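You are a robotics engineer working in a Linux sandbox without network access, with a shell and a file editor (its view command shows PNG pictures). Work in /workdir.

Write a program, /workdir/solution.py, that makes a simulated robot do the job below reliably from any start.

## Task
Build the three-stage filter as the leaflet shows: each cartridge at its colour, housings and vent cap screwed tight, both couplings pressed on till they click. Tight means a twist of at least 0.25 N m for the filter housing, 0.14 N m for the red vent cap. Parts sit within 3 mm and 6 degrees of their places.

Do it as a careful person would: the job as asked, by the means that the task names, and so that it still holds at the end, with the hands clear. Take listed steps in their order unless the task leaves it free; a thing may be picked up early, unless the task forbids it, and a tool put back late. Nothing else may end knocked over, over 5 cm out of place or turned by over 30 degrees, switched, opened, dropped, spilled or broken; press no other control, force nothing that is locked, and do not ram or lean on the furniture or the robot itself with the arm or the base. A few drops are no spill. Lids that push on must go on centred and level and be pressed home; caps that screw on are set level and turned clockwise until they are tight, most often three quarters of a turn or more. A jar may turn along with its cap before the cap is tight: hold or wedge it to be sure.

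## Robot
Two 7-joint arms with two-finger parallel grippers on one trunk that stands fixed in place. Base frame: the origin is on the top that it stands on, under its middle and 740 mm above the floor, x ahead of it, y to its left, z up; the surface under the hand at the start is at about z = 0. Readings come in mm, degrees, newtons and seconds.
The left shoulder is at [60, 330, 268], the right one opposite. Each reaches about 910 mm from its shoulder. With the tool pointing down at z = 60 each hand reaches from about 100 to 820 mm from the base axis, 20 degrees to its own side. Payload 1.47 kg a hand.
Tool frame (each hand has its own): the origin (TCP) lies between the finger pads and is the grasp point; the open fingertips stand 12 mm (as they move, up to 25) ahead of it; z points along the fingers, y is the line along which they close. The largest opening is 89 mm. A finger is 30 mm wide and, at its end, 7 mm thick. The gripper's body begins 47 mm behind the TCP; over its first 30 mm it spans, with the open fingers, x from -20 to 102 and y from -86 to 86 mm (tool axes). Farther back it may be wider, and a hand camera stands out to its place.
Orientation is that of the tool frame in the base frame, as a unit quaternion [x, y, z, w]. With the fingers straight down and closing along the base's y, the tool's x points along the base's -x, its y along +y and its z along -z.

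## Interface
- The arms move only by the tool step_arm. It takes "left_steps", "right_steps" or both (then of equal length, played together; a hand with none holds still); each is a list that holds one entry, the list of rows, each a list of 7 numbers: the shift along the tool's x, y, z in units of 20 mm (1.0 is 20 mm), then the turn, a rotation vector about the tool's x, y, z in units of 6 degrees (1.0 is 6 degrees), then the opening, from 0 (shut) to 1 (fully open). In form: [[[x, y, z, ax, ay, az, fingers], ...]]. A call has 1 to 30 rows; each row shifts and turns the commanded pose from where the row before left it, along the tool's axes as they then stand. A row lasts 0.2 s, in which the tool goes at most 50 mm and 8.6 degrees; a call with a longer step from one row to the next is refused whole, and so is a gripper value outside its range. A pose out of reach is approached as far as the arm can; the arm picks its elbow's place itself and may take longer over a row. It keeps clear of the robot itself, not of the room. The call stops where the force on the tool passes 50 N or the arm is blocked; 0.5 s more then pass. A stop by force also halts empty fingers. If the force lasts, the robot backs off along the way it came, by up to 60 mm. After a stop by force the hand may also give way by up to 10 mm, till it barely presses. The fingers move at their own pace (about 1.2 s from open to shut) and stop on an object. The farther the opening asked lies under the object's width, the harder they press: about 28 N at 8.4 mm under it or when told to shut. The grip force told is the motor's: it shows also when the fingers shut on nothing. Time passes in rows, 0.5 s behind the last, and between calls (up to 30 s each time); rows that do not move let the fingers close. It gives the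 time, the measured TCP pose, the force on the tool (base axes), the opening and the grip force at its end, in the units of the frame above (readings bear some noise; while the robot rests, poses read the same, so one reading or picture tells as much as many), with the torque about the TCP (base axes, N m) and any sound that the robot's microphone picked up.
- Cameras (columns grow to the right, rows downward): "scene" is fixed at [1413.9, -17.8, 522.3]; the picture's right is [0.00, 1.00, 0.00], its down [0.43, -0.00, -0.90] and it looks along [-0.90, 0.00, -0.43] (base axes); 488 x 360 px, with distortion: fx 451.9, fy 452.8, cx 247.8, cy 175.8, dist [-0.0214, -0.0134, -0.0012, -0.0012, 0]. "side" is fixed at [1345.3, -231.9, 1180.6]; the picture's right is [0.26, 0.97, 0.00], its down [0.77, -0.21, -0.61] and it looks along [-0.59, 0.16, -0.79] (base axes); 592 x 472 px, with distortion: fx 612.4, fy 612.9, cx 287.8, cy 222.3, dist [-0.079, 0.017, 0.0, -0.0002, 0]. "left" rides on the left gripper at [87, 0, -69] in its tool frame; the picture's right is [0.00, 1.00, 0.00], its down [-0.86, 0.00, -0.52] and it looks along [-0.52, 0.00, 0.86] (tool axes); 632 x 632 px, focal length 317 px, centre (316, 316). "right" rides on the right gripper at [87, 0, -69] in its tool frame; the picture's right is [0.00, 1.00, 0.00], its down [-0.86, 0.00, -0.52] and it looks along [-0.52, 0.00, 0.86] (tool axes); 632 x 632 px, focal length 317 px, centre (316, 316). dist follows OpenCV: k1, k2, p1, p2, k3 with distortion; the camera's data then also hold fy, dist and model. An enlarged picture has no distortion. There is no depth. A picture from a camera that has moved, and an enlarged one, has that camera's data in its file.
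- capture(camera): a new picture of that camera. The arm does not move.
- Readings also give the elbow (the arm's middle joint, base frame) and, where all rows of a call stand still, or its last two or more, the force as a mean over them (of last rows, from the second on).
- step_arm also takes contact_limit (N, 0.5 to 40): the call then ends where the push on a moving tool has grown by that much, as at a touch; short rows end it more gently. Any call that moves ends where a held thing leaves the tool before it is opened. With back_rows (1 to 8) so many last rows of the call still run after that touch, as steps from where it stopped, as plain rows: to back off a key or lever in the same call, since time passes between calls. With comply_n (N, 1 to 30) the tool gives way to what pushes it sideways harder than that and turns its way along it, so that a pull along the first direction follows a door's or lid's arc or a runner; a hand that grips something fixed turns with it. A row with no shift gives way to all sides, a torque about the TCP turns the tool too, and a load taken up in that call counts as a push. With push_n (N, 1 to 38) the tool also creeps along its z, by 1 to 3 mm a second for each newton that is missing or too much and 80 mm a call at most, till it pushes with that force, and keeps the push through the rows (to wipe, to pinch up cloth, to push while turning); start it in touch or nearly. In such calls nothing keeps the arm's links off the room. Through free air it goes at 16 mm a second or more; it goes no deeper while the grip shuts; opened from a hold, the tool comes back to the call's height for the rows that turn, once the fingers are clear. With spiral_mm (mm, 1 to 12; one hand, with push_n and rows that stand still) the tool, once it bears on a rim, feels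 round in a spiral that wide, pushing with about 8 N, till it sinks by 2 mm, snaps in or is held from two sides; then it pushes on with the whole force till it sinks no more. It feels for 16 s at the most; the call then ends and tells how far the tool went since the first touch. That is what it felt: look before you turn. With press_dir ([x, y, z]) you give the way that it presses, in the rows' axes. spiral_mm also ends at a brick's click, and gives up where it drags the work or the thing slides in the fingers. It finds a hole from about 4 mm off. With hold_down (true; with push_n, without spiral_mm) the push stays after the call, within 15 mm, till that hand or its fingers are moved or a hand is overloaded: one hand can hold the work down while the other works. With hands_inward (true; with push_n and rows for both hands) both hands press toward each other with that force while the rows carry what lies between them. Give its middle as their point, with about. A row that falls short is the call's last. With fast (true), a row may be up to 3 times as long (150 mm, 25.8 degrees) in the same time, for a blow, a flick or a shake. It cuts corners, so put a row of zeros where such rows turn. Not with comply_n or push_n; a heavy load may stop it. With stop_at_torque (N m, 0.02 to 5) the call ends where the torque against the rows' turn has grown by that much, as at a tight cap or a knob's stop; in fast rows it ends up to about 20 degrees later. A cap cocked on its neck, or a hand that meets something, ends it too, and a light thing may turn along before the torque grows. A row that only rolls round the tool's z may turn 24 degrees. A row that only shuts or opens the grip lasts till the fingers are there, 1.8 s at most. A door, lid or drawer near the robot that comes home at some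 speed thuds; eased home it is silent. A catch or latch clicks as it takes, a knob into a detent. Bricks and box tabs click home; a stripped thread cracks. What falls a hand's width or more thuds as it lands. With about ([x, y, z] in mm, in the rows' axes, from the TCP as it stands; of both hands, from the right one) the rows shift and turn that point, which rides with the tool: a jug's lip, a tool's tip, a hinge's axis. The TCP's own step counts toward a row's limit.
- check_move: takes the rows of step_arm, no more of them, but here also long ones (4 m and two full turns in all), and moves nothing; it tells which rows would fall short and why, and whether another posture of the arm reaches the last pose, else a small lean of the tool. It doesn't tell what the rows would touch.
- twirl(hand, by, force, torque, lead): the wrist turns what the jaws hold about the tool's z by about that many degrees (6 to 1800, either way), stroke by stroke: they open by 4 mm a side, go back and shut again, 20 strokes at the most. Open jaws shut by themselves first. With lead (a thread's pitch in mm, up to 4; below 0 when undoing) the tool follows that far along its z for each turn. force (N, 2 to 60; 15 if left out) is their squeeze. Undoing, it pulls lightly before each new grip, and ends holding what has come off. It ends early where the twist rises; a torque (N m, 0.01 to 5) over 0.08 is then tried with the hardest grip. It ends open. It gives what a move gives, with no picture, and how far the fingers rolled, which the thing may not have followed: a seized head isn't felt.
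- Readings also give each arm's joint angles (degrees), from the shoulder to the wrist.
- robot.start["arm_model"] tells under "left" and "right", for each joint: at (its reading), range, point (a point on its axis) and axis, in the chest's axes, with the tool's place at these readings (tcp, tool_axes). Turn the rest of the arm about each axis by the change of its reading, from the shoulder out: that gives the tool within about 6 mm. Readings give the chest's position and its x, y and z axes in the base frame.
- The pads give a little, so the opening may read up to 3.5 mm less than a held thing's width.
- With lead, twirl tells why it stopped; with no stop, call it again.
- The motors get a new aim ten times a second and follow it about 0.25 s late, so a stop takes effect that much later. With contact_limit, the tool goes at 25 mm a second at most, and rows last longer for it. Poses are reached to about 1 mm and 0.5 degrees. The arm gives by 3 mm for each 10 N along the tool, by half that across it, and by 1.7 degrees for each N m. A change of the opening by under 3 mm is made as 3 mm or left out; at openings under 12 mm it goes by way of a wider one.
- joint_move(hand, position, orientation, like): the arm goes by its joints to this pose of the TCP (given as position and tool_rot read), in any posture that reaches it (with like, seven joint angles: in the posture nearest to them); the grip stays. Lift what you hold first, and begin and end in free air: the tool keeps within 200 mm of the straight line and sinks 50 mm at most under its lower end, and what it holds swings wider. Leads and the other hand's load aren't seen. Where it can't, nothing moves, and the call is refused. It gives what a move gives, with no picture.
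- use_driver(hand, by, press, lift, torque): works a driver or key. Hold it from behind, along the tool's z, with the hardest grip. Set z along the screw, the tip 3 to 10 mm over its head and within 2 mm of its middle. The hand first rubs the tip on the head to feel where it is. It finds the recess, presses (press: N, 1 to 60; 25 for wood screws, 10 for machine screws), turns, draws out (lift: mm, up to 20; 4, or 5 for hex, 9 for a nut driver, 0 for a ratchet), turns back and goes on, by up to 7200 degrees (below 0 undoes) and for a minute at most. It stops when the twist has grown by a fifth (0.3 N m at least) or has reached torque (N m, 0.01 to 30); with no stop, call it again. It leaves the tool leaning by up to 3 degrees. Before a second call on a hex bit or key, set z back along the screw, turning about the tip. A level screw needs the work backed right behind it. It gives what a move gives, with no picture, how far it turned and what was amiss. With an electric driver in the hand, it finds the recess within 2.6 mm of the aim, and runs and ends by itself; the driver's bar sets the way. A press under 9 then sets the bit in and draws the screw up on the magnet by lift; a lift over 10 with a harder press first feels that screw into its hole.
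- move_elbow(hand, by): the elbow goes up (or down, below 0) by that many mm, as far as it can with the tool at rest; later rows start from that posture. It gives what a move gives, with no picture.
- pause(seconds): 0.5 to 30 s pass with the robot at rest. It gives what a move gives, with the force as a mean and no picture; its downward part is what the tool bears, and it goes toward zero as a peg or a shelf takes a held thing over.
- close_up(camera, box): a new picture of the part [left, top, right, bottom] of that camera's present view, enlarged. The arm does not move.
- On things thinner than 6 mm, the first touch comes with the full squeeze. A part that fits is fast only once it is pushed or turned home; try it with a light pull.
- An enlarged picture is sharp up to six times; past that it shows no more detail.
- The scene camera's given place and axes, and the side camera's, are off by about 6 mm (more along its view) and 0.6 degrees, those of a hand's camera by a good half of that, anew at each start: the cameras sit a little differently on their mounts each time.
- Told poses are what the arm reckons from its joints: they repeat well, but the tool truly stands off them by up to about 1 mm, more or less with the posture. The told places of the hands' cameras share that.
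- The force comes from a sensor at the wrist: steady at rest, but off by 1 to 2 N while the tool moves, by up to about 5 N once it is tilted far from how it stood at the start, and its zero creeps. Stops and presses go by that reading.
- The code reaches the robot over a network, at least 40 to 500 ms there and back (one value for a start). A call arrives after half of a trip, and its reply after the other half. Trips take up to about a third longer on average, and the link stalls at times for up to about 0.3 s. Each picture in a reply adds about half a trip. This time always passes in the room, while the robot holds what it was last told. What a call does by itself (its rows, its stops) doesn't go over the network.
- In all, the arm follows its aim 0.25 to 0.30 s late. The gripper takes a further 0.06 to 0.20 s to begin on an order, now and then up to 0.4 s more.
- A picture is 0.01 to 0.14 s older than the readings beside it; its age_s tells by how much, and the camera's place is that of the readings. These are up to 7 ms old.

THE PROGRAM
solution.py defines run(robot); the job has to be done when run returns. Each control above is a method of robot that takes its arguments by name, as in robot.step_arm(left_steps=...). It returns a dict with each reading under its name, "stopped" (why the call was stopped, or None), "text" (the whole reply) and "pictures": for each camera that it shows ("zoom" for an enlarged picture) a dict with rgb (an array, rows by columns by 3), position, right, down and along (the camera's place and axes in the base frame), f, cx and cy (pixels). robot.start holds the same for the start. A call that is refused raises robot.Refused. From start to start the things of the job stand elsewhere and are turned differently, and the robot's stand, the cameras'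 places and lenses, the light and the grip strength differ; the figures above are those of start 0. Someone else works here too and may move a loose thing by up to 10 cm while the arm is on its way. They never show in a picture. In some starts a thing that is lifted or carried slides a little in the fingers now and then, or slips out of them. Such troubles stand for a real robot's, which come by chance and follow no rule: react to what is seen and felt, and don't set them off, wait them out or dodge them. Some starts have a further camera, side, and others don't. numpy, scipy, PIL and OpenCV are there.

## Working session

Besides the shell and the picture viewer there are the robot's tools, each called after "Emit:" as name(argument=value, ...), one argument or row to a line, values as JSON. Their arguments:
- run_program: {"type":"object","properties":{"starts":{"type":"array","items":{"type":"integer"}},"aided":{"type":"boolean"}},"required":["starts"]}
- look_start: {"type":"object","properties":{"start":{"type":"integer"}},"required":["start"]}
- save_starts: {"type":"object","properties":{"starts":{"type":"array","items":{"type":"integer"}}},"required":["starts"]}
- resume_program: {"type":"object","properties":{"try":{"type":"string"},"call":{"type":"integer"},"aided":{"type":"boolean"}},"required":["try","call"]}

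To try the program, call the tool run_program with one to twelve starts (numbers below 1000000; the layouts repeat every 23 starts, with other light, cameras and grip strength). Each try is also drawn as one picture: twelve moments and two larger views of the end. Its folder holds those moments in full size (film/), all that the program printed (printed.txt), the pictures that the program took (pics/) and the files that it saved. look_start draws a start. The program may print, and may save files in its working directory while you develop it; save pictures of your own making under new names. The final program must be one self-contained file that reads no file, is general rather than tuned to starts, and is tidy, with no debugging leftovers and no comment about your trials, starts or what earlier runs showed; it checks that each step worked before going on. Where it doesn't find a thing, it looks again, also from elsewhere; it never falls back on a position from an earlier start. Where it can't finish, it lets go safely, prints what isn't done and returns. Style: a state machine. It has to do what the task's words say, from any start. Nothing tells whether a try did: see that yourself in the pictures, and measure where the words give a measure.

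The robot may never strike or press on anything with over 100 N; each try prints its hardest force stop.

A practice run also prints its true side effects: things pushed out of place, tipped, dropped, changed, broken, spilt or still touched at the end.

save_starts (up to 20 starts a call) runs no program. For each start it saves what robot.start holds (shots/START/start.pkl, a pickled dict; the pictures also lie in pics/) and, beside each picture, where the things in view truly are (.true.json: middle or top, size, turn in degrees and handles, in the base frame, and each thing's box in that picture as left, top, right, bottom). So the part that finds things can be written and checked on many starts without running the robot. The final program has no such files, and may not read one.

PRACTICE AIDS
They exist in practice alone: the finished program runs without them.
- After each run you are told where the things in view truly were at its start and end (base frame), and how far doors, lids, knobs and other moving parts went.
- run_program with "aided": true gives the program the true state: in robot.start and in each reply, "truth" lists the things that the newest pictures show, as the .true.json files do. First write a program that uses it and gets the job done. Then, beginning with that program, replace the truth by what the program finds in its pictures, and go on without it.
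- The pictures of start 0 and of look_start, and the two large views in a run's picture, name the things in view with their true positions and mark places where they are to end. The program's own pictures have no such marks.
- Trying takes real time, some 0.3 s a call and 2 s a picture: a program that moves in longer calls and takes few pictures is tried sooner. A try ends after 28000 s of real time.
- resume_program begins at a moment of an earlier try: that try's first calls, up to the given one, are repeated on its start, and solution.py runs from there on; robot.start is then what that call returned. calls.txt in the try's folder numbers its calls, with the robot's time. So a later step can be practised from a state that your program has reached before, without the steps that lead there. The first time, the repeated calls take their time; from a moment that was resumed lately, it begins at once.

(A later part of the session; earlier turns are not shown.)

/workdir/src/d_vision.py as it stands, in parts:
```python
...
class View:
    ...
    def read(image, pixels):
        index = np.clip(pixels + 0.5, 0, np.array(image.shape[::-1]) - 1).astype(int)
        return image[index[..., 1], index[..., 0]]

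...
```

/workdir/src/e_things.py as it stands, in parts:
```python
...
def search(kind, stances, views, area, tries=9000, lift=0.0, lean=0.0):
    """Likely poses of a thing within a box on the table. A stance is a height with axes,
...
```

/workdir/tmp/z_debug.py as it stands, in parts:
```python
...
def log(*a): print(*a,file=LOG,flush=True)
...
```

Emit:
run_program(
  starts=[194,196,197,198,202,205,206,187],
  aided=true,
)

```text
start 194: the program ran to its end; ended at 2286 s after 880 calls; force stops 0; side effects: none; picture: runs/089_start194/film.png
truly, at the start (base frame, mm): red seal ring middle [395.0, -112.0, 21.0], turned -7.0 degrees; white sediment cartridge middle [233.0, -183.0, 42.0], turned -157.0 degrees; red seal ring middle [479.0, -122.0, 21.0], turned -7.0 degrees; black carbon cartridge middle [494.0, -232.0, 42.0], turned 50.0 degrees; red seal ring middle [564.0, -132.0, 21.0], turned -7.0 degrees; orange ceramic cartridge middle [327.0, -236.0, 42.0], turned 108.0 degrees; filter housing middle [792.0, -5.0, 29.0], turned 56.0 degrees; filter housing middle [808.0, -102.0, 29.0], turned -49.0 degrees; filter housing middle [755.0, -217.0, 29.0], turned -137.0 degrees; blue hose coupling middle [282.0, -101.0, 13.0], turned 104.0 degrees; green hose coupling middle [243.0, 148.0, 13.0], turned -50.0 degrees; red vent cap middle [654.0, -274.0, 10.0], turned 140.0 degrees; filter leaflet middle [559.0, 197.0, 133.0], turned 7.0 degrees; seal board middle [479.0, -122.0, 11.0], turned -7.0 degrees
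truly, at the end (base frame, mm): red seal ring middle [590.0, -10.0, 37.0], turned -139.0 degrees; white sediment cartridge middle [410.0, -10.0, 93.0], turned -157.0 degrees; red seal ring middle [500.0, -10.0, 37.0], turned -65.0 degrees; black carbon cartridge middle [500.0, -10.0, 93.0], turned 45.0 degrees; red seal ring middle [410.0, -10.0, 37.0], turned -99.0 degrees; orange ceramic cartridge middle [590.0, -10.0, 93.0], turned 47.0 degrees; filter housing middle [590.0, -10.0, 96.0], turned -81.0 degrees; filter housing middle [500.0, -10.0, 96.0], turned -100.0 degrees; filter housing middle [410.0, -10.0, 96.0], turned -139.0 degrees; blue hose coupling middle [300.0, -22.0, 63.0], turned 138.0 degrees; green hose coupling middle [700.0, -22.0, 63.0], turned -104.0 degrees; red vent cap middle [657.0, 10.0, 56.0], turned -165.0 degrees

start 196: the program ran to its end; ended at 1896 s after 897 calls; force stops 0; side effects: none; picture: runs/089_start196/film.png
truly, at the start (base frame, mm): red seal ring middle [279.0, -101.0, 21.0], turned 13.0 degrees; white sediment cartridge middle [121.0, -150.0, 42.0], turned -27.0 degrees; red seal ring middle [362.0, -81.0, 21.0], turned 13.0 degrees; black carbon cartridge middle [348.0, -211.0, 42.0], turned 144.0 degrees; red seal ring middle [445.0, -62.0, 21.0], turned 13.0 degrees; orange ceramic cartridge middle [171.0, -262.0, 42.0], turned 29.0 degrees; filter housing middle [792.0, 49.0, 29.0], turned -141.0 degrees; filter housing middle [841.0, -89.0, 29.0], turned -61.0 degrees; filter housing middle [725.0, -127.0, 29.0], turned -88.0 degrees; blue hose coupling middle [192.0, 93.0, 13.0], turned 10.0 degrees; green hose coupling middle [203.0, 154.0, 24.0], turned -33.0 degrees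; red vent cap middle [527.0, -218.0, 10.0], turned -47.0 degrees; seal board middle [362.0, -81.0, 11.0], turned 13.0 degrees; filter leaflet middle [574.0, 305.0, 133.0], turned 7.0 degrees
truly, at the end (base frame, mm): red seal ring middle [450.0, 40.0, 37.0], turned -73.0 degrees; white sediment cartridge middle [360.0, 41.0, 93.0], turned -60.0 degrees; red seal ring middle [360.0, 40.0, 37.0], turned -79.0 degrees; black carbon cartridge middle [451.0, 40.0, 93.0], turned 139.0 degrees; red seal ring middle [540.0, 40.0, 37.0], turned -140.0 degrees; orange ceramic cartridge middle [540.0, 40.0, 93.0], turned -151.0 degrees; filter housing middle [360.0, 40.0, 96.0], turned -33.0 degrees; filter housing middle [540.0, 40.0, 96.0], turned 70.0 degrees; filter housing middle [450.0, 40.0, 96.0], turned -62.0 degrees; blue hose coupling middle [250.0, 28.0, 63.0], turned 165.0 degrees; green hose coupling middle [650.0, 28.0, 63.0], turned 132.0 degrees; red vent cap middle [607.0, 60.0, 56.0], turned -91.0 degrees
fetch: the fingers didn't get the housing
fetch: what the left hand held has slipped out

start 197: the program ran to its end; ended at 1774 s after 870 calls; force stops 0; side effects: none; picture: runs/089_start197/film.png
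truly, at the start (base frame, mm): red seal ring middle [361.0, -121.0, 21.0], turned 4.0 degrees; white sediment cartridge middle [74.0, -113.0, 42.0], turned 24.0 degrees; red seal ring middle [446.0, -115.0, 21.0], turned 4.0 degrees; black carbon cartridge middle [278.0, -71.0, 42.0], turned -79.0 degrees; red seal ring middle [530.0, -110.0, 21.0], turned 4.0 degrees; orange ceramic cartridge middle [179.0, -166.0, 42.0], turned -56.0 degrees; filter housing middle [782.0, 118.0, 29.0], turned -101.0 degrees; filter housing middle [792.0, -141.0, 29.0], turned 75.0 degrees; filter housing middle [682.0, -203.0, 29.0], turned 109.0 degrees; blue hose coupling middle [146.0, 35.0, 13.0], turned 131.0 degrees; green hose coupling middle [204.0, 83.0, 13.0], turned -102.0 degrees; red vent cap middle [501.0, -215.0, 10.0], turned -101.0 degrees; filter leaflet middle [427.0, 255.0, 133.0], turned 0.0 degrees; seal board middle [446.0, -115.0, 11.0], turned 4.0 degrees
truly, at the end (base frame, mm): red seal ring middle [360.0, 40.0, 37.0], turned 174.0 degrees; white sediment cartridge middle [360.0, 40.0, 93.0], turned -49.0 degrees; red seal ring middle [450.0, 40.0, 37.0], turned -91.0 degrees; black carbon cartridge middle [449.0, 40.0, 93.0], turned -79.0 degrees; red seal ring middle [540.0, 40.0, 37.0], turned -92.0 degrees; orange ceramic cartridge middle [540.0, 39.0, 93.0], turned -100.0 degrees; filter housing middle [360.0, 40.0, 96.0], turned -44.0 degrees; filter housing middle [540.0, 40.0, 96.0], turned -82.0 degrees; filter housing middle [450.0, 40.0, 96.0], turned -65.0 degrees; blue hose coupling middle [250.0, 28.0, 63.0], turned 155.0 degrees; green hose coupling middle [650.0, 28.0, 63.0], turned -102.0 degrees; red vent cap middle [607.0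, 60.0, 56.0], turned -117.0 degrees

start 198: the program ran to its end; ended at 2084 s after 846 calls; force stops 0; side effects: none; picture: runs/089_start198/film.png
truly, at the start (base frame, mm): red seal ring middle [141.0, -198.0, 21.0], turned -40.0 degrees; white sediment cartridge middle [319.0, 109.0, 42.0], turned 29.0 degrees; red seal ring middle [206.0, -253.0, 21.0], turned -40.0 degrees; black carbon cartridge middle [82.0, -89.0, 42.0], turned 101.0 degrees; red seal ring middle [271.0, -307.0, 21.0], turned -40.0 degrees; orange ceramic cartridge middle [97.0, -6.0, 42.0], turned -88.0 degrees; filter housing middle [699.0, -375.0, 29.0], turned -177.0 degrees; filter housing middle [616.0, -497.0, 29.0], turned -133.0 degrees; filter housing middle [464.0, -438.0, 29.0], turned 40.0 degrees; blue hose coupling middle [231.0, 67.0, 13.0], turned 167.0 degrees; green hose coupling middle [90.0, 134.0, 13.0], turned 98.0 degrees; red vent cap middle [234.0, -448.0, 10.0], turned 47.0 degrees; filter leaflet middle [589.0, -54.0, 133.0], turned -40.0 degrees; seal board middle [206.0, -253.0, 11.0], turned -40.0 degrees
truly, at the end (base frame, mm): red seal ring middle [411.0, -212.0, 37.0], turned 87.0 degrees; white sediment cartridge middle [283.0, -84.0, 93.0], turned 29.0 degrees; red seal ring middle [347.0, -149.0, 37.0], turned -131.0 degrees; black carbon cartridge middle [347.0, -149.0, 93.0], turned -126.0 degrees; red seal ring middle [283.0, -85.0, 37.0], turned 93.0 degrees; orange ceramic cartridge middle [411.0, -212.0, 93.0], turned 17.0 degrees; filter housing middle [347.0, -148.0, 96.0], turned 41.0 degrees; filter housing middle [283.0, -85.0, 96.0], turned 125.0 degrees; filter housing middle [410.0, -212.0,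 96.0], turned -112.0 degrees; blue hose coupling middle [197.0, -16.0, 63.0], turned 92.0 degrees; green hose coupling middle [480.0, -298.0, 63.0], turned -89.0 degrees; red vent cap middle [472.0, -245.0, 56.0], turned -36.0 degrees

start 202: the program ran to its end; ended at 2100 s after 1011 calls; force stops 0; side effects: none; picture: runs/089_start202/film.png
truly, at the start (base frame, mm): red seal ring middle [366.0, -104.0, 21.0], turned -11.0 degrees; white sediment cartridge middle [67.0, -91.0, 42.0], turned 19.0 degrees; red seal ring middle [450.0, -121.0, 21.0], turned -11.0 degrees; black carbon cartridge middle [272.0, -76.0, 42.0], turned -14.0 degrees; red seal ring middle [533.0, -138.0, 21.0], turned -11.0 degrees; orange ceramic cartridge middle [159.0, -42.0, 42.0], turned -86.0 degrees; filter housing middle [760.0, 151.0, 29.0], turned 165.0 degrees; filter housing middle [768.0, 40.0, 29.0], turned 18.0 degrees; filter housing middle [779.0, -59.0, 29.0], turned -176.0 degrees; blue hose coupling middle [298.0, 172.0, 13.0], turned 38.0 degrees; green hose coupling middle [133.0, 42.0, 13.0], turned 145.0 degrees; red vent cap middle [578.0, -30.0, 10.0], turned -180.0 degrees; seal board middle [450.0, -121.0, 11.0], turned -11.0 degrees; filter leaflet middle [449.0, 326.0, 133.0], turned -3.0 degrees
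truly, at the end (base frame, mm): red seal ring middle [360.0, 41.0, 37.0], turned -105.0 degrees; white sediment cartridge middle [360.0, 40.0, 93.0], turned -176.0 degrees; red seal ring middle [450.0, 40.0, 37.0], turned -107.0 degrees; black carbon cartridge middle [450.0, 40.0, 93.0], turned -15.0 degrees; red seal ring middle [540.0, 39.0, 37.0], turned -98.0 degrees; orange ceramic cartridge middle [540.0, 40.0, 93.0], turned -133.0 degrees; filter housing middle [360.0, 40.0, 96.0], turned -61.0 degrees; filter housing middle [450.0, 40.0, 96.0], turned 128.0 degrees; filter housing middle [540.0, 40.0, 96.0], turned 118.0 degrees; blue hose coupling middle [250.0, 28.0, 63.0], turned -112.0 degrees; green hose coupling middle [650.0, 28.0, 63.0], turned -85.0 degrees; red vent cap middle [607.0, 60.0, 56.0], turned -159.0 degrees
fetch: what the left hand held has slipped out
fetch: what the left hand held has slipped out

start 205: the program ran to its end; ended at 1952 s after 866 calls; force stops 0; side effects: none; picture: runs/089_start205/film.png
truly, at the start (base frame, mm): red seal ring middle [362.0, -181.0, 21.0], turned 8.0 degrees; white sediment cartridge middle [85.0, -28.0, 42.0], turned -5.0 degrees; red seal ring middle [446.0, -170.0, 21.0], turned 8.0 degrees; black carbon cartridge middle [348.0, -339.0, 42.0], turned 120.0 degrees; red seal ring middle [531.0, -158.0, 21.0], turned 8.0 degrees; orange ceramic cartridge middle [256.0, -81.0, 42.0], turned -98.0 degrees; filter housing middle [808.0, -68.0, 29.0], turned 128.0 degrees; filter housing middle [895.0, -182.0, 29.0], turned -179.0 degrees; filter housing middle [734.0, -230.0, 29.0], turned -170.0 degrees; blue hose coupling middle [177.0, -6.0, 13.0], turned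 -107.0 degrees; green hose coupling middle [144.0, 108.0, 13.0], turned 154.0 degrees; red vent cap middle [633.0, -240.0, 10.0], turned -24.0 degrees; filter leaflet middle [463.0, 144.0, 133.0], turned 3.0 degrees; seal board middle [446.0, -170.0, 11.0], turned 8.0 degrees
truly, at the end (base frame, mm): red seal ring middle [590.0, -10.0, 37.0], turned 37.0 degrees; white sediment cartridge middle [410.0, -10.0, 93.0], turned -110.0 degrees; red seal ring middle [501.0, -10.0, 37.0], turned 127.0 degrees; black carbon cartridge middle [500.0, -11.0, 93.0], turned 120.0 degrees; red seal ring middle [410.0, -10.0, 37.0], turned 19.0 degrees; orange ceramic cartridge middle [590.0, -11.0, 93.0], turned -145.0 degrees; filter housing middle [500.0, -10.0, 96.0], turned -51.0 degrees; filter housing middle [590.0, -10.0, 96.0], turned -93.0 degrees; filter housing middle [410.0, -10.0, 96.0], turned -59.0 degrees; blue hose coupling middle [300.0, -22.0, 63.0], turned -149.0 degrees; green hose coupling middle [700.0, -22.0, 63.0], turned -105.0 degrees; red vent cap middle [657.0, 10.0, 56.0], turned -10.0 degrees

start 206: the program ran to its end; ended at 1992 s after 926 calls; force stops 0; side effects: none; picture: runs/089_start206/film.png
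truly, at the start (base frame, mm): red seal ring middle [429.0, -91.0, 21.0], turned -5.0 degrees; white sediment cartridge middle [93.0, -17.0, 42.0], turned -22.0 degrees; red seal ring middle [513.0, -98.0, 21.0], turned -5.0 degrees; black carbon cartridge middle [290.0, -136.0, 42.0], turned 151.0 degrees; red seal ring middle [598.0, -104.0, 21.0], turned -5.0 degrees; orange ceramic cartridge middle [289.0, -214.0, 42.0], turned -177.0 degrees; filter housing middle [824.0, -17.0, 29.0], turned 44.0 degrees; filter housing middle [851.0, -206.0, 29.0], turned -20.0 degrees; filter housing middle [626.0, -321.0, 29.0], turned 169.0 degrees; blue hose coupling middle [183.0, 135.0, 13.0], turned -88.0 degrees; green hose coupling middle [137.0, 62.0, 13.0], turned -108.0 degrees; red vent cap middle [568.0, -237.0, 10.0], turned -24.0 degrees; filter leaflet middle [564.0, 237.0, 133.0], turned -14.0 degrees; seal board middle [513.0, -98.0, 11.0], turned -5.0 degrees
truly, at the end (base frame, mm): red seal ring middle [590.0, -10.0, 37.0], turned -20.0 degrees; white sediment cartridge middle [411.0, -10.0, 93.0], turned 133.0 degrees; red seal ring middle [500.0, -10.0, 37.0], turned -65.0 degrees; black carbon cartridge middle [500.0, -10.0, 93.0], turned 151.0 degrees; red seal ring middle [410.0, -10.0, 37.0], turned -89.0 degrees; orange ceramic cartridge middle [589.0, -10.0, 93.0], turned -179.0 degrees; filter housing middle [500.0, -10.0, 96.0], turned -87.0 degrees; filter housing middle [590.0, -10.0, 96.0], turned -99.0 degrees; filter housing middle [410.0, -10.0, 96.0], turned -140.0 degrees; blue hose coupling middle [300.0, -22.0, 63.0], turned -150.0 degrees; green hose coupling middle [700.0, -22.0, 63.0], turned -118.0 degrees; red vent cap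 middle [657.0, 10.0, 56.0], turned -101.0 degrees
fetch: the housing isn't where it was

start 187: the program ran to its end; ended at 2050 s after 1005 calls; force stops 0; side effects: none; picture: runs/089_start187/film.png
truly, at the start (base frame, mm): red seal ring middle [455.0, -114.0, 21.0], turned -4.0 degrees; white sediment cartridge middle [213.0, -120.0, 42.0], turned 8.0 degrees; red seal ring middle [540.0, -119.0, 21.0], turned -4.0 degrees; black carbon cartridge middle [343.0, -222.0, 42.0], turned -57.0 degrees; red seal ring middle [624.0, -124.0, 21.0], turned -4.0 degrees; orange ceramic cartridge middle [179.0, -246.0, 42.0], turned -153.0 degrees; filter housing middle [888.0, 122.0, 29.0], turned 88.0 degrees; filter housing middle [855.0, -180.0, 29.0], turned 21.0 degrees; filter housing middle [813.0, -45.0, 29.0], turned -111.0 degrees; blue hose coupling middle [280.0, -83.0, 13.0], turned -75.0 degrees; green hose coupling middle [120.0, -59.0, 13.0], turned -12.0 degrees; red vent cap middle [700.0, -214.0, 10.0], turned -36.0 degrees; filter leaflet middle [539.0, 170.0, 133.0], turned 7.0 degrees; seal board middle [540.0, -119.0, 11.0], turned -4.0 degrees
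truly, at the end (base frame, mm): red seal ring middle [590.0, -10.0, 37.0], turned -154.0 degrees; white sediment cartridge middle [410.0, -10.0, 93.0], turned 7.0 degrees; red seal ring middle [500.0, -11.0, 37.0], turned -49.0 degrees; black carbon cartridge middle [499.0, -10.0, 93.0], turned -58.0 degrees; red seal ring middle [410.0, -10.0, 37.0], turned -56.0 degrees; orange ceramic cartridge middle [589.0, -10.0, 93.0], turned 130.0 degrees; filter housing middle [590.0, -10.0, 96.0], turned -26.0 degrees; filter housing middle [500.0, -10.0, 96.0], turned -85.0 degrees; filter housing middle [410.0, -10.0, 96.0], turned -139.0 degrees; blue hose coupling middle [300.0, -22.0, 63.0], turned 135.0 degrees; green hose coupling middle [700.0, -22.0, 63.0], turned -104.0 degrees; red vent cap middle [657.0, 10.0, 56.0], turned -7.0 degrees
```

```bash
cd /workdir; grep -E "ARMPRESS|blocked|REFUSED" runs/089_*/log.txt | cut -c1-260; grep -v joint_move runs/089_start196/log.txt | grep -B12 -A10 SETBACK | cut -c1-200
```

```text
runs/089_start194/log.txt:  REFUSED joint_move right [ 36.2  -9.9   5.5 126.7  79.4  17.9 -14.3] [484.3  53.9 362.5] L [19.2, -24.8, 0.2, 64.7, 0.6, 90.3, -0.2] R [65.5, -18.9, -1.4, 143.0, 119.2, -11.0, 21.0] it found no way there; nothing moved
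runs/089_start202/log.txt:  REFUSED joint_move left [ 58.3  55.    4.3  50.8 -54.7 124.8  95.6] [481.9 -14.3 247. ] L [23.6, 64.7, 22.6, 11.8, -5.6, 89.6, 39.0] R [-0.1, -25.2, 0.0, 65.3, 0.1, 89.9, 0.0] it found no way there; nothing moved
runs/089_start202/log.txt:  REFUSED joint_move left [ 40.9  59.9  13.5  31.3 -30.1 107.2  67.3] [563.7 -49.3 199.3] L [23.6, 64.7, 22.6, 11.8, -5.6, 89.6, 39.0] R [-0.1, -25.2, 0.0, 65.3, 0.1, 89.9, 0.0] it found no way there; nothing moved
runs/089_start205/log.txt:  REFUSED joint_move right [ 15.2  17.5   3.1 100.2  51.4  57.9 -99. ] [590.2 -17.1 258.7] L [-1.9, -24.8, 0.5, 64.7, 1.5, 90.2, -1.0] R [20.3, 47.5, -18.3, 66.3, -3.3, 26.2, -149.1] it found no way there; nothing moved
runs/089_start206/log.txt:  REFUSED joint_move left [ 41.9  -6.6  -0.4 158.5  -8.7 -17.1   6. ] [401.8  -1.3 179. ] L [44.6, -4.4, 3.0, 134.9, 7.9, 38.1, -53.5] R [0.3, -25.0, -0.2, 65.0, 0.1, 90.0, -0.1] it found no way there; nothing moved
check call 560 t=1274 cpu=84 wall=1183 housing
    #562 step_arm right [473.7 -67.8 162.2] F [ 1.1 -2.2  0.8] o 88.9  
  043_check housing ok=True sc=0.48 at [449.2  41.1  96.1] tilt 0.4 moved [-0.7  0.7  0.1] 0.4 err [-0.8  1.1  0.1] ttilt 0
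choose call 564 t=1279 cpu=84 wall=1187 
  plan housing right slant 90 stop None 1s
fetch call 564 t=1279 cpu=86 wall=1189 housing
    #567 step_arm right [834.8 -91.  135.3] F [-0.3  0.5  0. ] o 72.8  
  044_fetch housing ok=True sc=0.49 at [841.4 -88.6  28.5] tilt 90.0 moved [-0.2  0.1  0. ] 0.1 err [ 0.4  0.4 -0.5] ttilt 90
    #571 step_arm right [834.2 -90.  135.2] F [-0.5  1.   0.2] o 72.8  
    #572 step_arm right [834.1 -90.3  48.8] F [-0.3  0.5  0.3] o 72.8  
    #573 step_arm right [834.4 -90.3  40.6] F [-0.3  0.6  0.3] o 72.8  
    #574 step_arm right [834.5 -90.3  40.6] F [-0.2  0.6  0.2] o 0.0  
SETBACK the fingers didn't get the housing
recover call 574 t=1298 cpu=86 wall=1199 housing
    #575 step_arm right [834.4 -90.3  40.6] F [-0.2  0.6  0.2] o 9.9  
    #576 step_arm right [834.1 -90.7 135.8] F [-0.2  0.7  0.3] o 9.9  
choose call 576 t=1304 cpu=86 wall=1203 
inspect call 576 t=1304 cpu=86 wall=1203 housing
    #578 step_arm right [ 737.2 -105.8  154.4] F [-0.4  0.6  0.1] o 88.9  
  045_inspect housing ok=True sc=0.64 at [ 891.7 -191.8   28.5] tilt 90.0 moved [-0.  0.  0.] 0.0 err [-0.3  0.2 -0.5] ttilt 90
  uneven 0.226 at 53 deg
choose call 586 t=1316 cpu=87 wall=1212 
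  plan housing right slant 90 stop None 1s
--
inspect call 661 t=1546 cpu=93 wall=1387 green coupling
  050_inspect green coupling ok=True sc=0.39 at [202.6 154.2  23.5] tilt 0.0 moved [0.2 0.3 0. ] 0.0 err [-0.4  0.2 -0.5] ttilt 0
choose call 673 t=1569 cpu=94 wall=1401 
  plan blue coupling left slant 50 stop None 2s
fetch call 673 t=1569 cpu=95 wall=1403 blue coupling
    #679 step_arm left [189.9  92.8 127.1] F [-0.1  0.1 -1.1] o 41.1  
  051_fetch blue coupling ok=True sc=0.49 at [190.7  93.   12.5] tilt 90.0 moved [-0.5 -0.3  0. ] 0.5 err [-1.3  0.  -0.5] ttilt 90
    #683 step_arm left [189.9  92.7 126. ] F [-0.1  0.1 -1.1] o 41.1  
    #684 step_arm left [190.2  92.3  39.4] F [-0.2  0.1 -1. ] o 41.1  
    #685 step_arm left [190.1  92.3  31.6] F [-0.1  0.  -1. ] o 41.1  
    #686 step_arm left [190.2  92.2  31.7] F [-0.1 -0.1 -0.9] o 24.7  
    #687 step_arm left [190.6  92.2  87. ] F [-0.2  0.1 -1.2] o 0.0 stopped in row 8 (left hand): the held thing left the tool; the commanded pose is now the measured one 
SETBACK what the left hand held has slipped out
recover call 687 t=1598 cpu=97 wall=1426 blue coupling
    #688 step_arm left [190.2  92.4  86.7] F [-0.2  0.  -1.1] o 9.9  
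    #689 step_arm left [190.5  92.6 182.4] F [-0.2 -0.1 -1.1] o 9.9  
choose call 689 t=1604 cpu=97 wall=1429 
survey call 689 t=1604 cpu=97 wall=1429 blue coupling
    #691 step_arm left [208.1 187.3 528.7] F [-0.8 -0.1 -1.1] o 88.4  
  manifold [450.   40.4   0. ] 0.05 [[-0.25, 0.88, -3.37, 0.15, -0.09, -0.08, -0.6, 0.64, 0.28], [-2.87, 0.96, 3.22, -0.13, -0.55, 0.3, 0.6, -0.64, -0.56]] missing []
look_further call 714 t=1632 cpu=112 wall=1463 blue coupling
choose call 714 t=1632 cpu=112 wall=1463 
inspect call 714 t=1632 cpu=112 wall=1463 blue coupling
```

```bash
cd /workdir && grep -v joint_move runs/089_start202/log.txt | grep -B9 -A9 SETBACK | cut -c1-200; python3 - <<'EOF'
import re,glob
for f in sorted(glob.glob('/workdir/runs/089*/log.txt')):
    L=open(f).read().split('\n'); cur=None; out=[]
    for l in L:
        if l.startswith('screw_tight'): cur=[]
        elif re.match(r'^[a-z_]+ call',l):
            if cur: out.append(f"{len(cur)}x sum {sum(c[0] for c in cur):.0f} j7 {min(c[1] for c in cur):.0f}..{max(c[1] for c in cur):.0f} j3 {cur[0][2][2]:.0f}>{cur[-1][2][2]:.0f}")
            cur=None
        m=re.search(r"twirl.*rolled: ([\d.]+)', 'strokes: (\d+)'\] j7 ([-\d.]+) (\[.*\])",l)
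        if m and cur is not None: cur.append((float(m.group(1)),float(m.group(3)),eval(m.group(4))))
    print(f.split('/')[3],' | '.join(out))
EOF
```

```text
  plan housing left slant 90 stop None 1s
fetch call 501 t=1091 cpu=87 wall=1051 housing
    #505 step_arm left [767.2  46.7 135.1] F [ 0.8 -0.4 -0.5] o 72.7  
  041_fetch housing ok=True sc=0.53 at [768.5  40.   28.5] tilt 90.0 moved [0.1 0.4 0. ] 0.0 err [ 0.5 -0.  -0.5] ttilt 90
    #509 step_arm left [766.8  46.1 135.5] F [ 0.9 -0.3 -0.7] o 72.7  
    #510 step_arm left [767.   46.4  47.3] F [ 0.7 -0.1 -0.4] o 72.7  
    #511 step_arm left [766.5  46.2  39.1] F [ 0.9 -0.5 -0.5] o 72.7  
    #512 step_arm left [766.5  46.3  39.1] F [ 1.1 -0.3 -0.7] o 54.0  
    #513 step_arm left [766.9  46.4 107.2] F [ 0.9 -0.3 -0.6] o 30.0 stopped in row 9 (left hand): the held thing left the tool; the commanded pose is now the measured one 
SETBACK what the left hand held has slipped out
recover call 514 t=1114 cpu=87 wall=1066 housing
    #515 step_arm left [766.8  46.4 107.1] F [ 0.8 -0.4 -0.5] o 10.1  
    #516 step_arm left [766.9  46.5 202.5] F [ 0.9 -0.4 -0.8] o 10.1  
choose call 516 t=1120 cpu=87 wall=1070 
survey call 516 t=1120 cpu=87 wall=1070 housing
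    #520 step_arm left [208.3 186.9 527.7] F [ 0.8 -0.3 -0.3] o 88.8  
  manifold [450.1  40.    0. ] 0.01 [[-0.89, -1.07, 3.8, 0.17, -0.18, 0.22, 0.62, 0.69, 0.69], [0.79, -1.64, 1.7, -0.13, 0.13, 0.14, -0.62, -0.69, -0.27]] missing []
look_further call 543 t=1153 cpu=97 wall=1103 housing
choose call 543 t=1153 cpu=97 wall=1103 
--
  plan housing left slant 90 stop None 2s
fetch call 573 t=1211 cpu=102 wall=1143 housing
    #577 step_arm left [735.9  -5.7 130.9] F [ 0.7 -0.4 -0.7] o 72.7  
  044_fetch housing ok=True sc=0.56 at [737.   -8.5  28.5] tilt 90.0 moved [ 0.4 -0.2  0. ] 0.3 err [ 1.  -0.5 -0.5] ttilt 90
    #581 step_arm left [736.2  -6.5 130.1] F [ 0.7 -0.3 -0.5] o 72.7  
    #582 step_arm left [736.6  -6.5  43.1] F [ 0.6 -0.4 -0.6] o 72.7  
    #583 step_arm left [736.   -6.3  34.2] F [ 0.6 -0.3 -0.6] o 72.7  
    #584 step_arm left [736.3  -6.3  34.7] F [ 0.5 -0.3 -0.5] o 54.5  
    #585 step_arm left [736.3  -6.5  80.2] F [ 0.7 -0.5 -0.7] o 25.2 stopped in row 6 (left hand): the held thing left the tool; the commanded pose is now the measured one 
SETBACK what the left hand held has slipped out
recover call 586 t=1234 cpu=102 wall=1159 housing
    #587 step_arm left [736.3  -6.7  80.2] F [ 0.7 -0.3 -0.6] o 10.1  
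    #588 step_arm left [736.1  -6.5 176.2] F [ 0.5 -0.4 -0.6] o 10.1  
choose call 588 t=1241 cpu=102 wall=1162 
survey call 588 t=1241 cpu=102 wall=1162 housing
    #592 step_arm left [207.9 187.2 528.2] F [ 0.4 -0.4 -0.4] o 88.8  
  manifold [450.1  40.    0. ] 0.01 [[-0.89, -1.07, 3.8, 0.17, -0.18, 0.22, 0.62, 0.69, 0.69], [0.79, -1.64, 1.7, -0.13, 0.13, 0.14, -0.62, -0.69, -0.27]] missing []
look_further call 617 t=1278 cpu=111 wall=1198 housing
choose call 617 t=1278 cpu=111 wall=1198 
089_start187 11x sum 1062 j7 81..98 j3 -5>-6 | 11x sum 1062 j7 -99..-79 j3 14>25 | 11x sum 1062 j7 -65..-53 j3 6>24 | 11x sum 1067 j7 88..101 j3 -0>-3
089_start194 11x sum 1062 j7 85..98 j3 -5>-7 | 11x sum 1062 j7 -99..-80 j3 19>26 | 11x sum 1063 j7 -52..-39 j3 8>22 | 11x sum 1062 j7 -43..-29 j3 6>17
089_start196 11x sum 1062 j7 82..90 j3 -2>-5 | 11x sum 1062 j7 34..49 j3 6>20 | 11x sum 1062 j7 10..27 j3 7>16 | 11x sum 1068 j7 -96..-82 j3 10>25
089_start197 11x sum 1063 j7 22..31 j3 -0>4 | 11x sum 1069 j7 -52..-41 j3 11>25 | 11x sum 1062 j7 -33..-17 j3 10>22 | 11x sum 1063 j7 -93..-76 j3 19>24
089_start198 11x sum 1063 j7 82..97 j3 -6>0 | 11x sum 1062 j7 77..96 j3 17>32 | 11x sum 1063 j7 21..38 j3 10>16 | 12x sum 1111 j7 -85..-3 j3 7>-1
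089_start202 11x sum 1062 j7 32..46 j3 3>0 | 11x sum 1062 j7 -43..-28 j3 -1>16 | 11x sum 1062 j7 84..100 j3 -1>8 | 11x sum 1062 j7 -20..-8 j3 6>16
089_start205 11x sum 1062 j7 85..98 j3 -4>-7 | 11x sum 1068 j7 -99..-86 j3 18>26 | 11x sum 1068 j7 -32..-24 j3 10>19 | 11x sum 1062 j7 -58..-43 j3 7>19
089_start206 11x sum 1062 j7 86..98 j3 -4>-7 | 11x sum 1062 j7 -99..-80 j3 19>26 | 11x sum 1068 j7 -63..-53 j3 5>24 | 11x sum 1062 j7 -56..-43 j3 7>19
```

```bash
cd /workdir && awk '/^screw_tight/{n++} n==4' runs/089_start198/log.txt | awk '/^screw_tight/,/^choose/' | head -48 | cut -c1-210
```

```text
screw_tight call 624 t=1577 cpu=94 wall=1431 housing
    #625 joint_move right [  23.  -19.   -4.  136.   -2.   63. -100.] [ 411. -212.  231.]
    #626 step_arm right [ 410.7 -211.3  231.4] F [ 1.  -0.8  0.6] o 70.5  
    #628 step_arm right [ 410.7 -211.3  231.4] F [ 1.  -0.7  0.7] o 70.5  
    #629 step_arm right [ 410.5 -211.3  169.6] F [ 0.8 -0.7  0.8] o 70.5  
    #630 step_arm right [ 410.3 -211.1  161.2] F [ 1.3 -0.8  0.6] o 70.5  
    #631 twirl right [ 410.1 -211.3  160.9] F [ 1.2 -0.7  0.8] o 69.9  ['fingers rolled: 100.0', 'strokes: 2'] j7 -3.2 [11.0, -14.0, 7.0, 143.0, 2.0, 51.0] 
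    #632 step_arm right [ 410.  -212.2  161.2] F [ 1.1 -0.8  0.9] o 69.9  
    #633 twirl right [ 410.7 -212.4  160.5] F [ 1.  -0.5  0.7] o 70.5  ['fingers rolled: 100.0', 'strokes: 2'] j7 -3.0 [11.0, -14.0, 7.0, 143.0, 2.0, 51.0] 
    #634 step_arm right [ 410.5 -212.6  160.1] F [ 1.2 -0.7  0.5] o 70.5  
    #635 twirl right [ 410.2 -212.5  159.4] F [ 1.3 -0.6  0.8] o 69.7  ['fingers rolled: 100.0', 'strokes: 2'] j7 -3.2 [11.0, -14.0, 7.0, 144.0, 2.0, 50.0] 
    #636 step_arm right [ 410.5 -212.1  159.7] F [ 1.2 -0.8  0.8] o 69.7  
    #637 twirl right [ 410.6 -212.3  159. ] F [ 1.  -0.8  0.8] o 70.5  ['fingers rolled: 100.0', 'strokes: 2'] j7 -3.4 [11.0, -14.0, 7.0, 143.0, 2.0, 50.0] 
    #638 step_arm right [ 410.5 -212.2  158.5] F [ 1.3 -0.6  0.7] o 70.5  
    #639 twirl right [ 410.4 -212.7  157.8] F [ 1.1 -0.7  0.7] o 69.7  ['fingers rolled: 100.0', 'strokes: 2'] j7 -3.5 [11.0, -14.0, 8.0, 144.0, 2.0, 50.0] 
    #640 step_arm right [ 410.4 -212.4  157.5] F [ 1.1 -0.5  0.8] o 69.9  
    #641 twirl right [ 410.3 -212.4  156.9] F [ 1.1 -0.7  0.6] o 70.5  ['fingers rolled: 100.0', 'strokes: 2'] j7 -2.8 [11.0, -14.0, 8.0, 144.0, 2.0, 50.0] 
    #642 step_arm right [ 410.5 -212.6  156.5] F [ 1.3 -0.8  0.7] o 70.5  
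    #643 twirl right [ 410.1 -212.6  156.1] F [ 1.1 -0.8  0.9] o 69.9  ['fingers rolled: 100.0', 'strokes: 2'] j7 -3.5 [11.0, -14.0, 8.0, 144.0, 2.0, 50.0] 
    #644 step_arm right [ 410.8 -212.5  155.9] F [ 1.4 -0.6  0.7] o 69.9  
    #645 twirl right [ 410.4 -212.6  155.1] F [ 1.1 -0.6  0.8] o 70.5  ['fingers rolled: 100.0', 'strokes: 2'] j7 -3.4 [10.0, -14.0, 8.0, 144.0, 3.0, 49.0] 
    #646 step_arm right [ 410.5 -212.5  155.5] F [ 1.2 -0.6  0.9] o 70.5  
    #647 twirl right [ 410.5 -212.5  154.8] F [ 1.3 -0.7  0.9] o 70.5  ['fingers rolled: 100.0', 'strokes: 2'] j7 -3.6 [10.0, -13.0, 8.0, 144.0, 3.0, 50.0] 
    #648 step_arm right [ 410.2 -212.3  154.5] F [ 1.4 -0.8  0.7] o 70.5  
    #649 twirl right [ 410.3 -212.8  154.3] F [ 1.4 -0.8  0.7] o 69.9  ['fingers rolled: 100.0', 'strokes: 2'] j7 -3.2 [10.0, -14.0, 8.0, 144.0, 2.0, 49.0] 
    #650 step_arm right [ 410.5 -212.5  154.4] F [ 0.8 -0.7  0.9] o 69.9  
    #651 twirl right [ 410.7 -212.4  153.8] F [ 1.1 -0.7  0.7] o 70.5  ['fingers rolled: 100.0', 'strokes: 2'] j7 -3.5 [10.0, -14.0, 8.0, 144.0, 3.0, 49.0] 
    #652 step_arm right [ 411.  -212.9  153.3] F [ 1.1 -0.8  0.5] o 70.5  
    #653 twirl right [ 410.4 -212.5  153.1] F [ 1.1 -0.9  0.6] o 69.7 the twist at the wrist rose to the torque asked for ['fingers rolled: 11.0', 'strokes: 2'] j7 -85.0 [20.0, -13.0, -1.0, 144.0, 0.0, 49.0] 
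    #654 step_arm right [ 410.4 -212.4  153.1] F [ 1.1 -0.9  0.5] o 69.7  
    #655 step_arm right [ 410.1 -212.4  248.5] F [ 1.3 -0.7  0.5] o 69.9  
check call 655 t=1738 cpu=95 wall=1545 housing
    #656 joint_move right [-15.  12.  -3. 119.  32.  88. -97.] [ 435. -320.  163.]
    #657 step_arm right [ 434.4 -319.1  162.6] F [ 0.9 -0.3  0.1] o 88.9  
  046_check housing ok=True sc=0.52 at [ 410.4 -211.1   96.8] tilt 0.6 moved [-0.6  0.4  0.8] 0.6 err [0.4 0.9 0.8] ttilt 0
choose call 659 t=1742 cpu=95 wall=1549 
```

```bash
cd /workdir && python3 tmp/dg.py 089 | grep -v -E "joints off|set_on_seat F(9|1[0-5])$|set_on_seat (blue|green) c.* sc 0" | cut -c1-200 | head -70
```

```text
089_start187 t=2050 cpu=158 wall=1794 veR15 whL0 blL0 orL0 hoR45 hoR120* hoR45 hoL45 blR50 grR50 {'survey': 1, 'press_ring': 2, 'screw_tight': 4, 'press_coupling': 2, 'roll_closer': 4}  END
     #860 set_on_seat F16
089_start194 t=2286 cpu=112 wall=1901 veR15 whL0 blR0 orL0 hoR45 hoR90 hoR120* hoR75 blR70 grR50 {'survey': 1, 'screw_tight': 4, 'press_coupling': 2, 'refused': 1}  END
     028_check white c sc 0.28
089_start196 t=1896 cpu=129 wall=1687 veR0 whL0 blL0 orL15 hoR45 hoR45 hoR90 hoR90 blL50 blR50 grL20 {'survey': 2, 'screw_tight': 4, 'press_coupling': 2}  END
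     041_fetch housing err [ 0.2  2.2 -0.5]
     @564 fetch: the fingers didn't get the housing
     @673 fetch: what the left hand held has slipped out
089_start197 t=1774 cpu=119 wall=1642 veR0 whL0 blL0 orL0 hoR45 hoR45 hoR90 blR70 grR90* grR50 {'survey': 1, 'screw_tight': 4, 'press_coupling': 2}  END
     041_fetch housing err [ 1.4 -2.3 -0.5]
089_start198 t=2084 cpu=122 wall=1826 veR15 whL0 blL0 orL30 hoR45 hoR45 hoR45 blR70 grR70 {'survey': 1, 'screw_tight': 4, 'press_coupling': 2}  END
     008_set_ring seal ri err [2.4 0.4 0.6]
     010_tip_ring seal ri err [ 2.2 -0.4  0.3]
     011_fetch_ring seal ri err [ 2.9 -0.7  2.1]
     012_set_ring seal ri err [ 2.5 -0.4  0.7]
     015_tip_ring seal ri err [ 3.1 -1.2  0.3]
     016_fetch_ring seal ri err [ 2.7 -0.6  2.2]
     017_set_ring seal ri err [ 2.6 -1.6  1. ]
     018_set_ring seal ri err [1.6 1.9 0.2]
     033_set_on_seat orange  slide 0.29>0.46 [  0.   -0.  -12.7] 0.0 err [  0.5   2.  -13.4]
089_start202 t=2100 cpu=139 wall=1842 veL0 whL0 blL0 orL0 hoL45 hoL90 hoL90 hoL90 hoR45 blL50 grL110* grR50 {'survey': 3, 'screw_tight': 4, 'press_coupling': 2, 'refused': 2} [0.055] END
     @501 fetch: what the left hand held has slipped out
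089_start205 t=1951 cpu=119 wall=1687 veR15 whR45 blR0 orL0 hoR45 hoR75 hoR45 blL50 grR50 {'survey': 1, 'press_ring': 1, 'screw_tight': 4, 'press_coupling': 2, 'refused': 1}  END
     030_check white c sc 0.27
089_start206 t=1992 cpu=123 wall=1742 veR15 whL45 blL0 orL0 hoR45 hoR120* hoR150* hoR45 hoR120* hoR45 blL50 grR70 {'survey': 1, 'screw_tight': 4, 'press_coupling': 2, 'refused': 1}  END
     027_set_on_seat white c slide 0.38>0.49 [ 0.7 -0.7 -2.3] 0.0
     041_fetch housing sc 0.00 err [-101.1   20.6   -0.5]
     @516 fetch: the housing isn't where it was
     044_set_aside housing slide 0.41>0.52 [-1.9  1.9 -0. ] 0.0
     052_fetch housing err [-0.3  2.7 -0.5]
```

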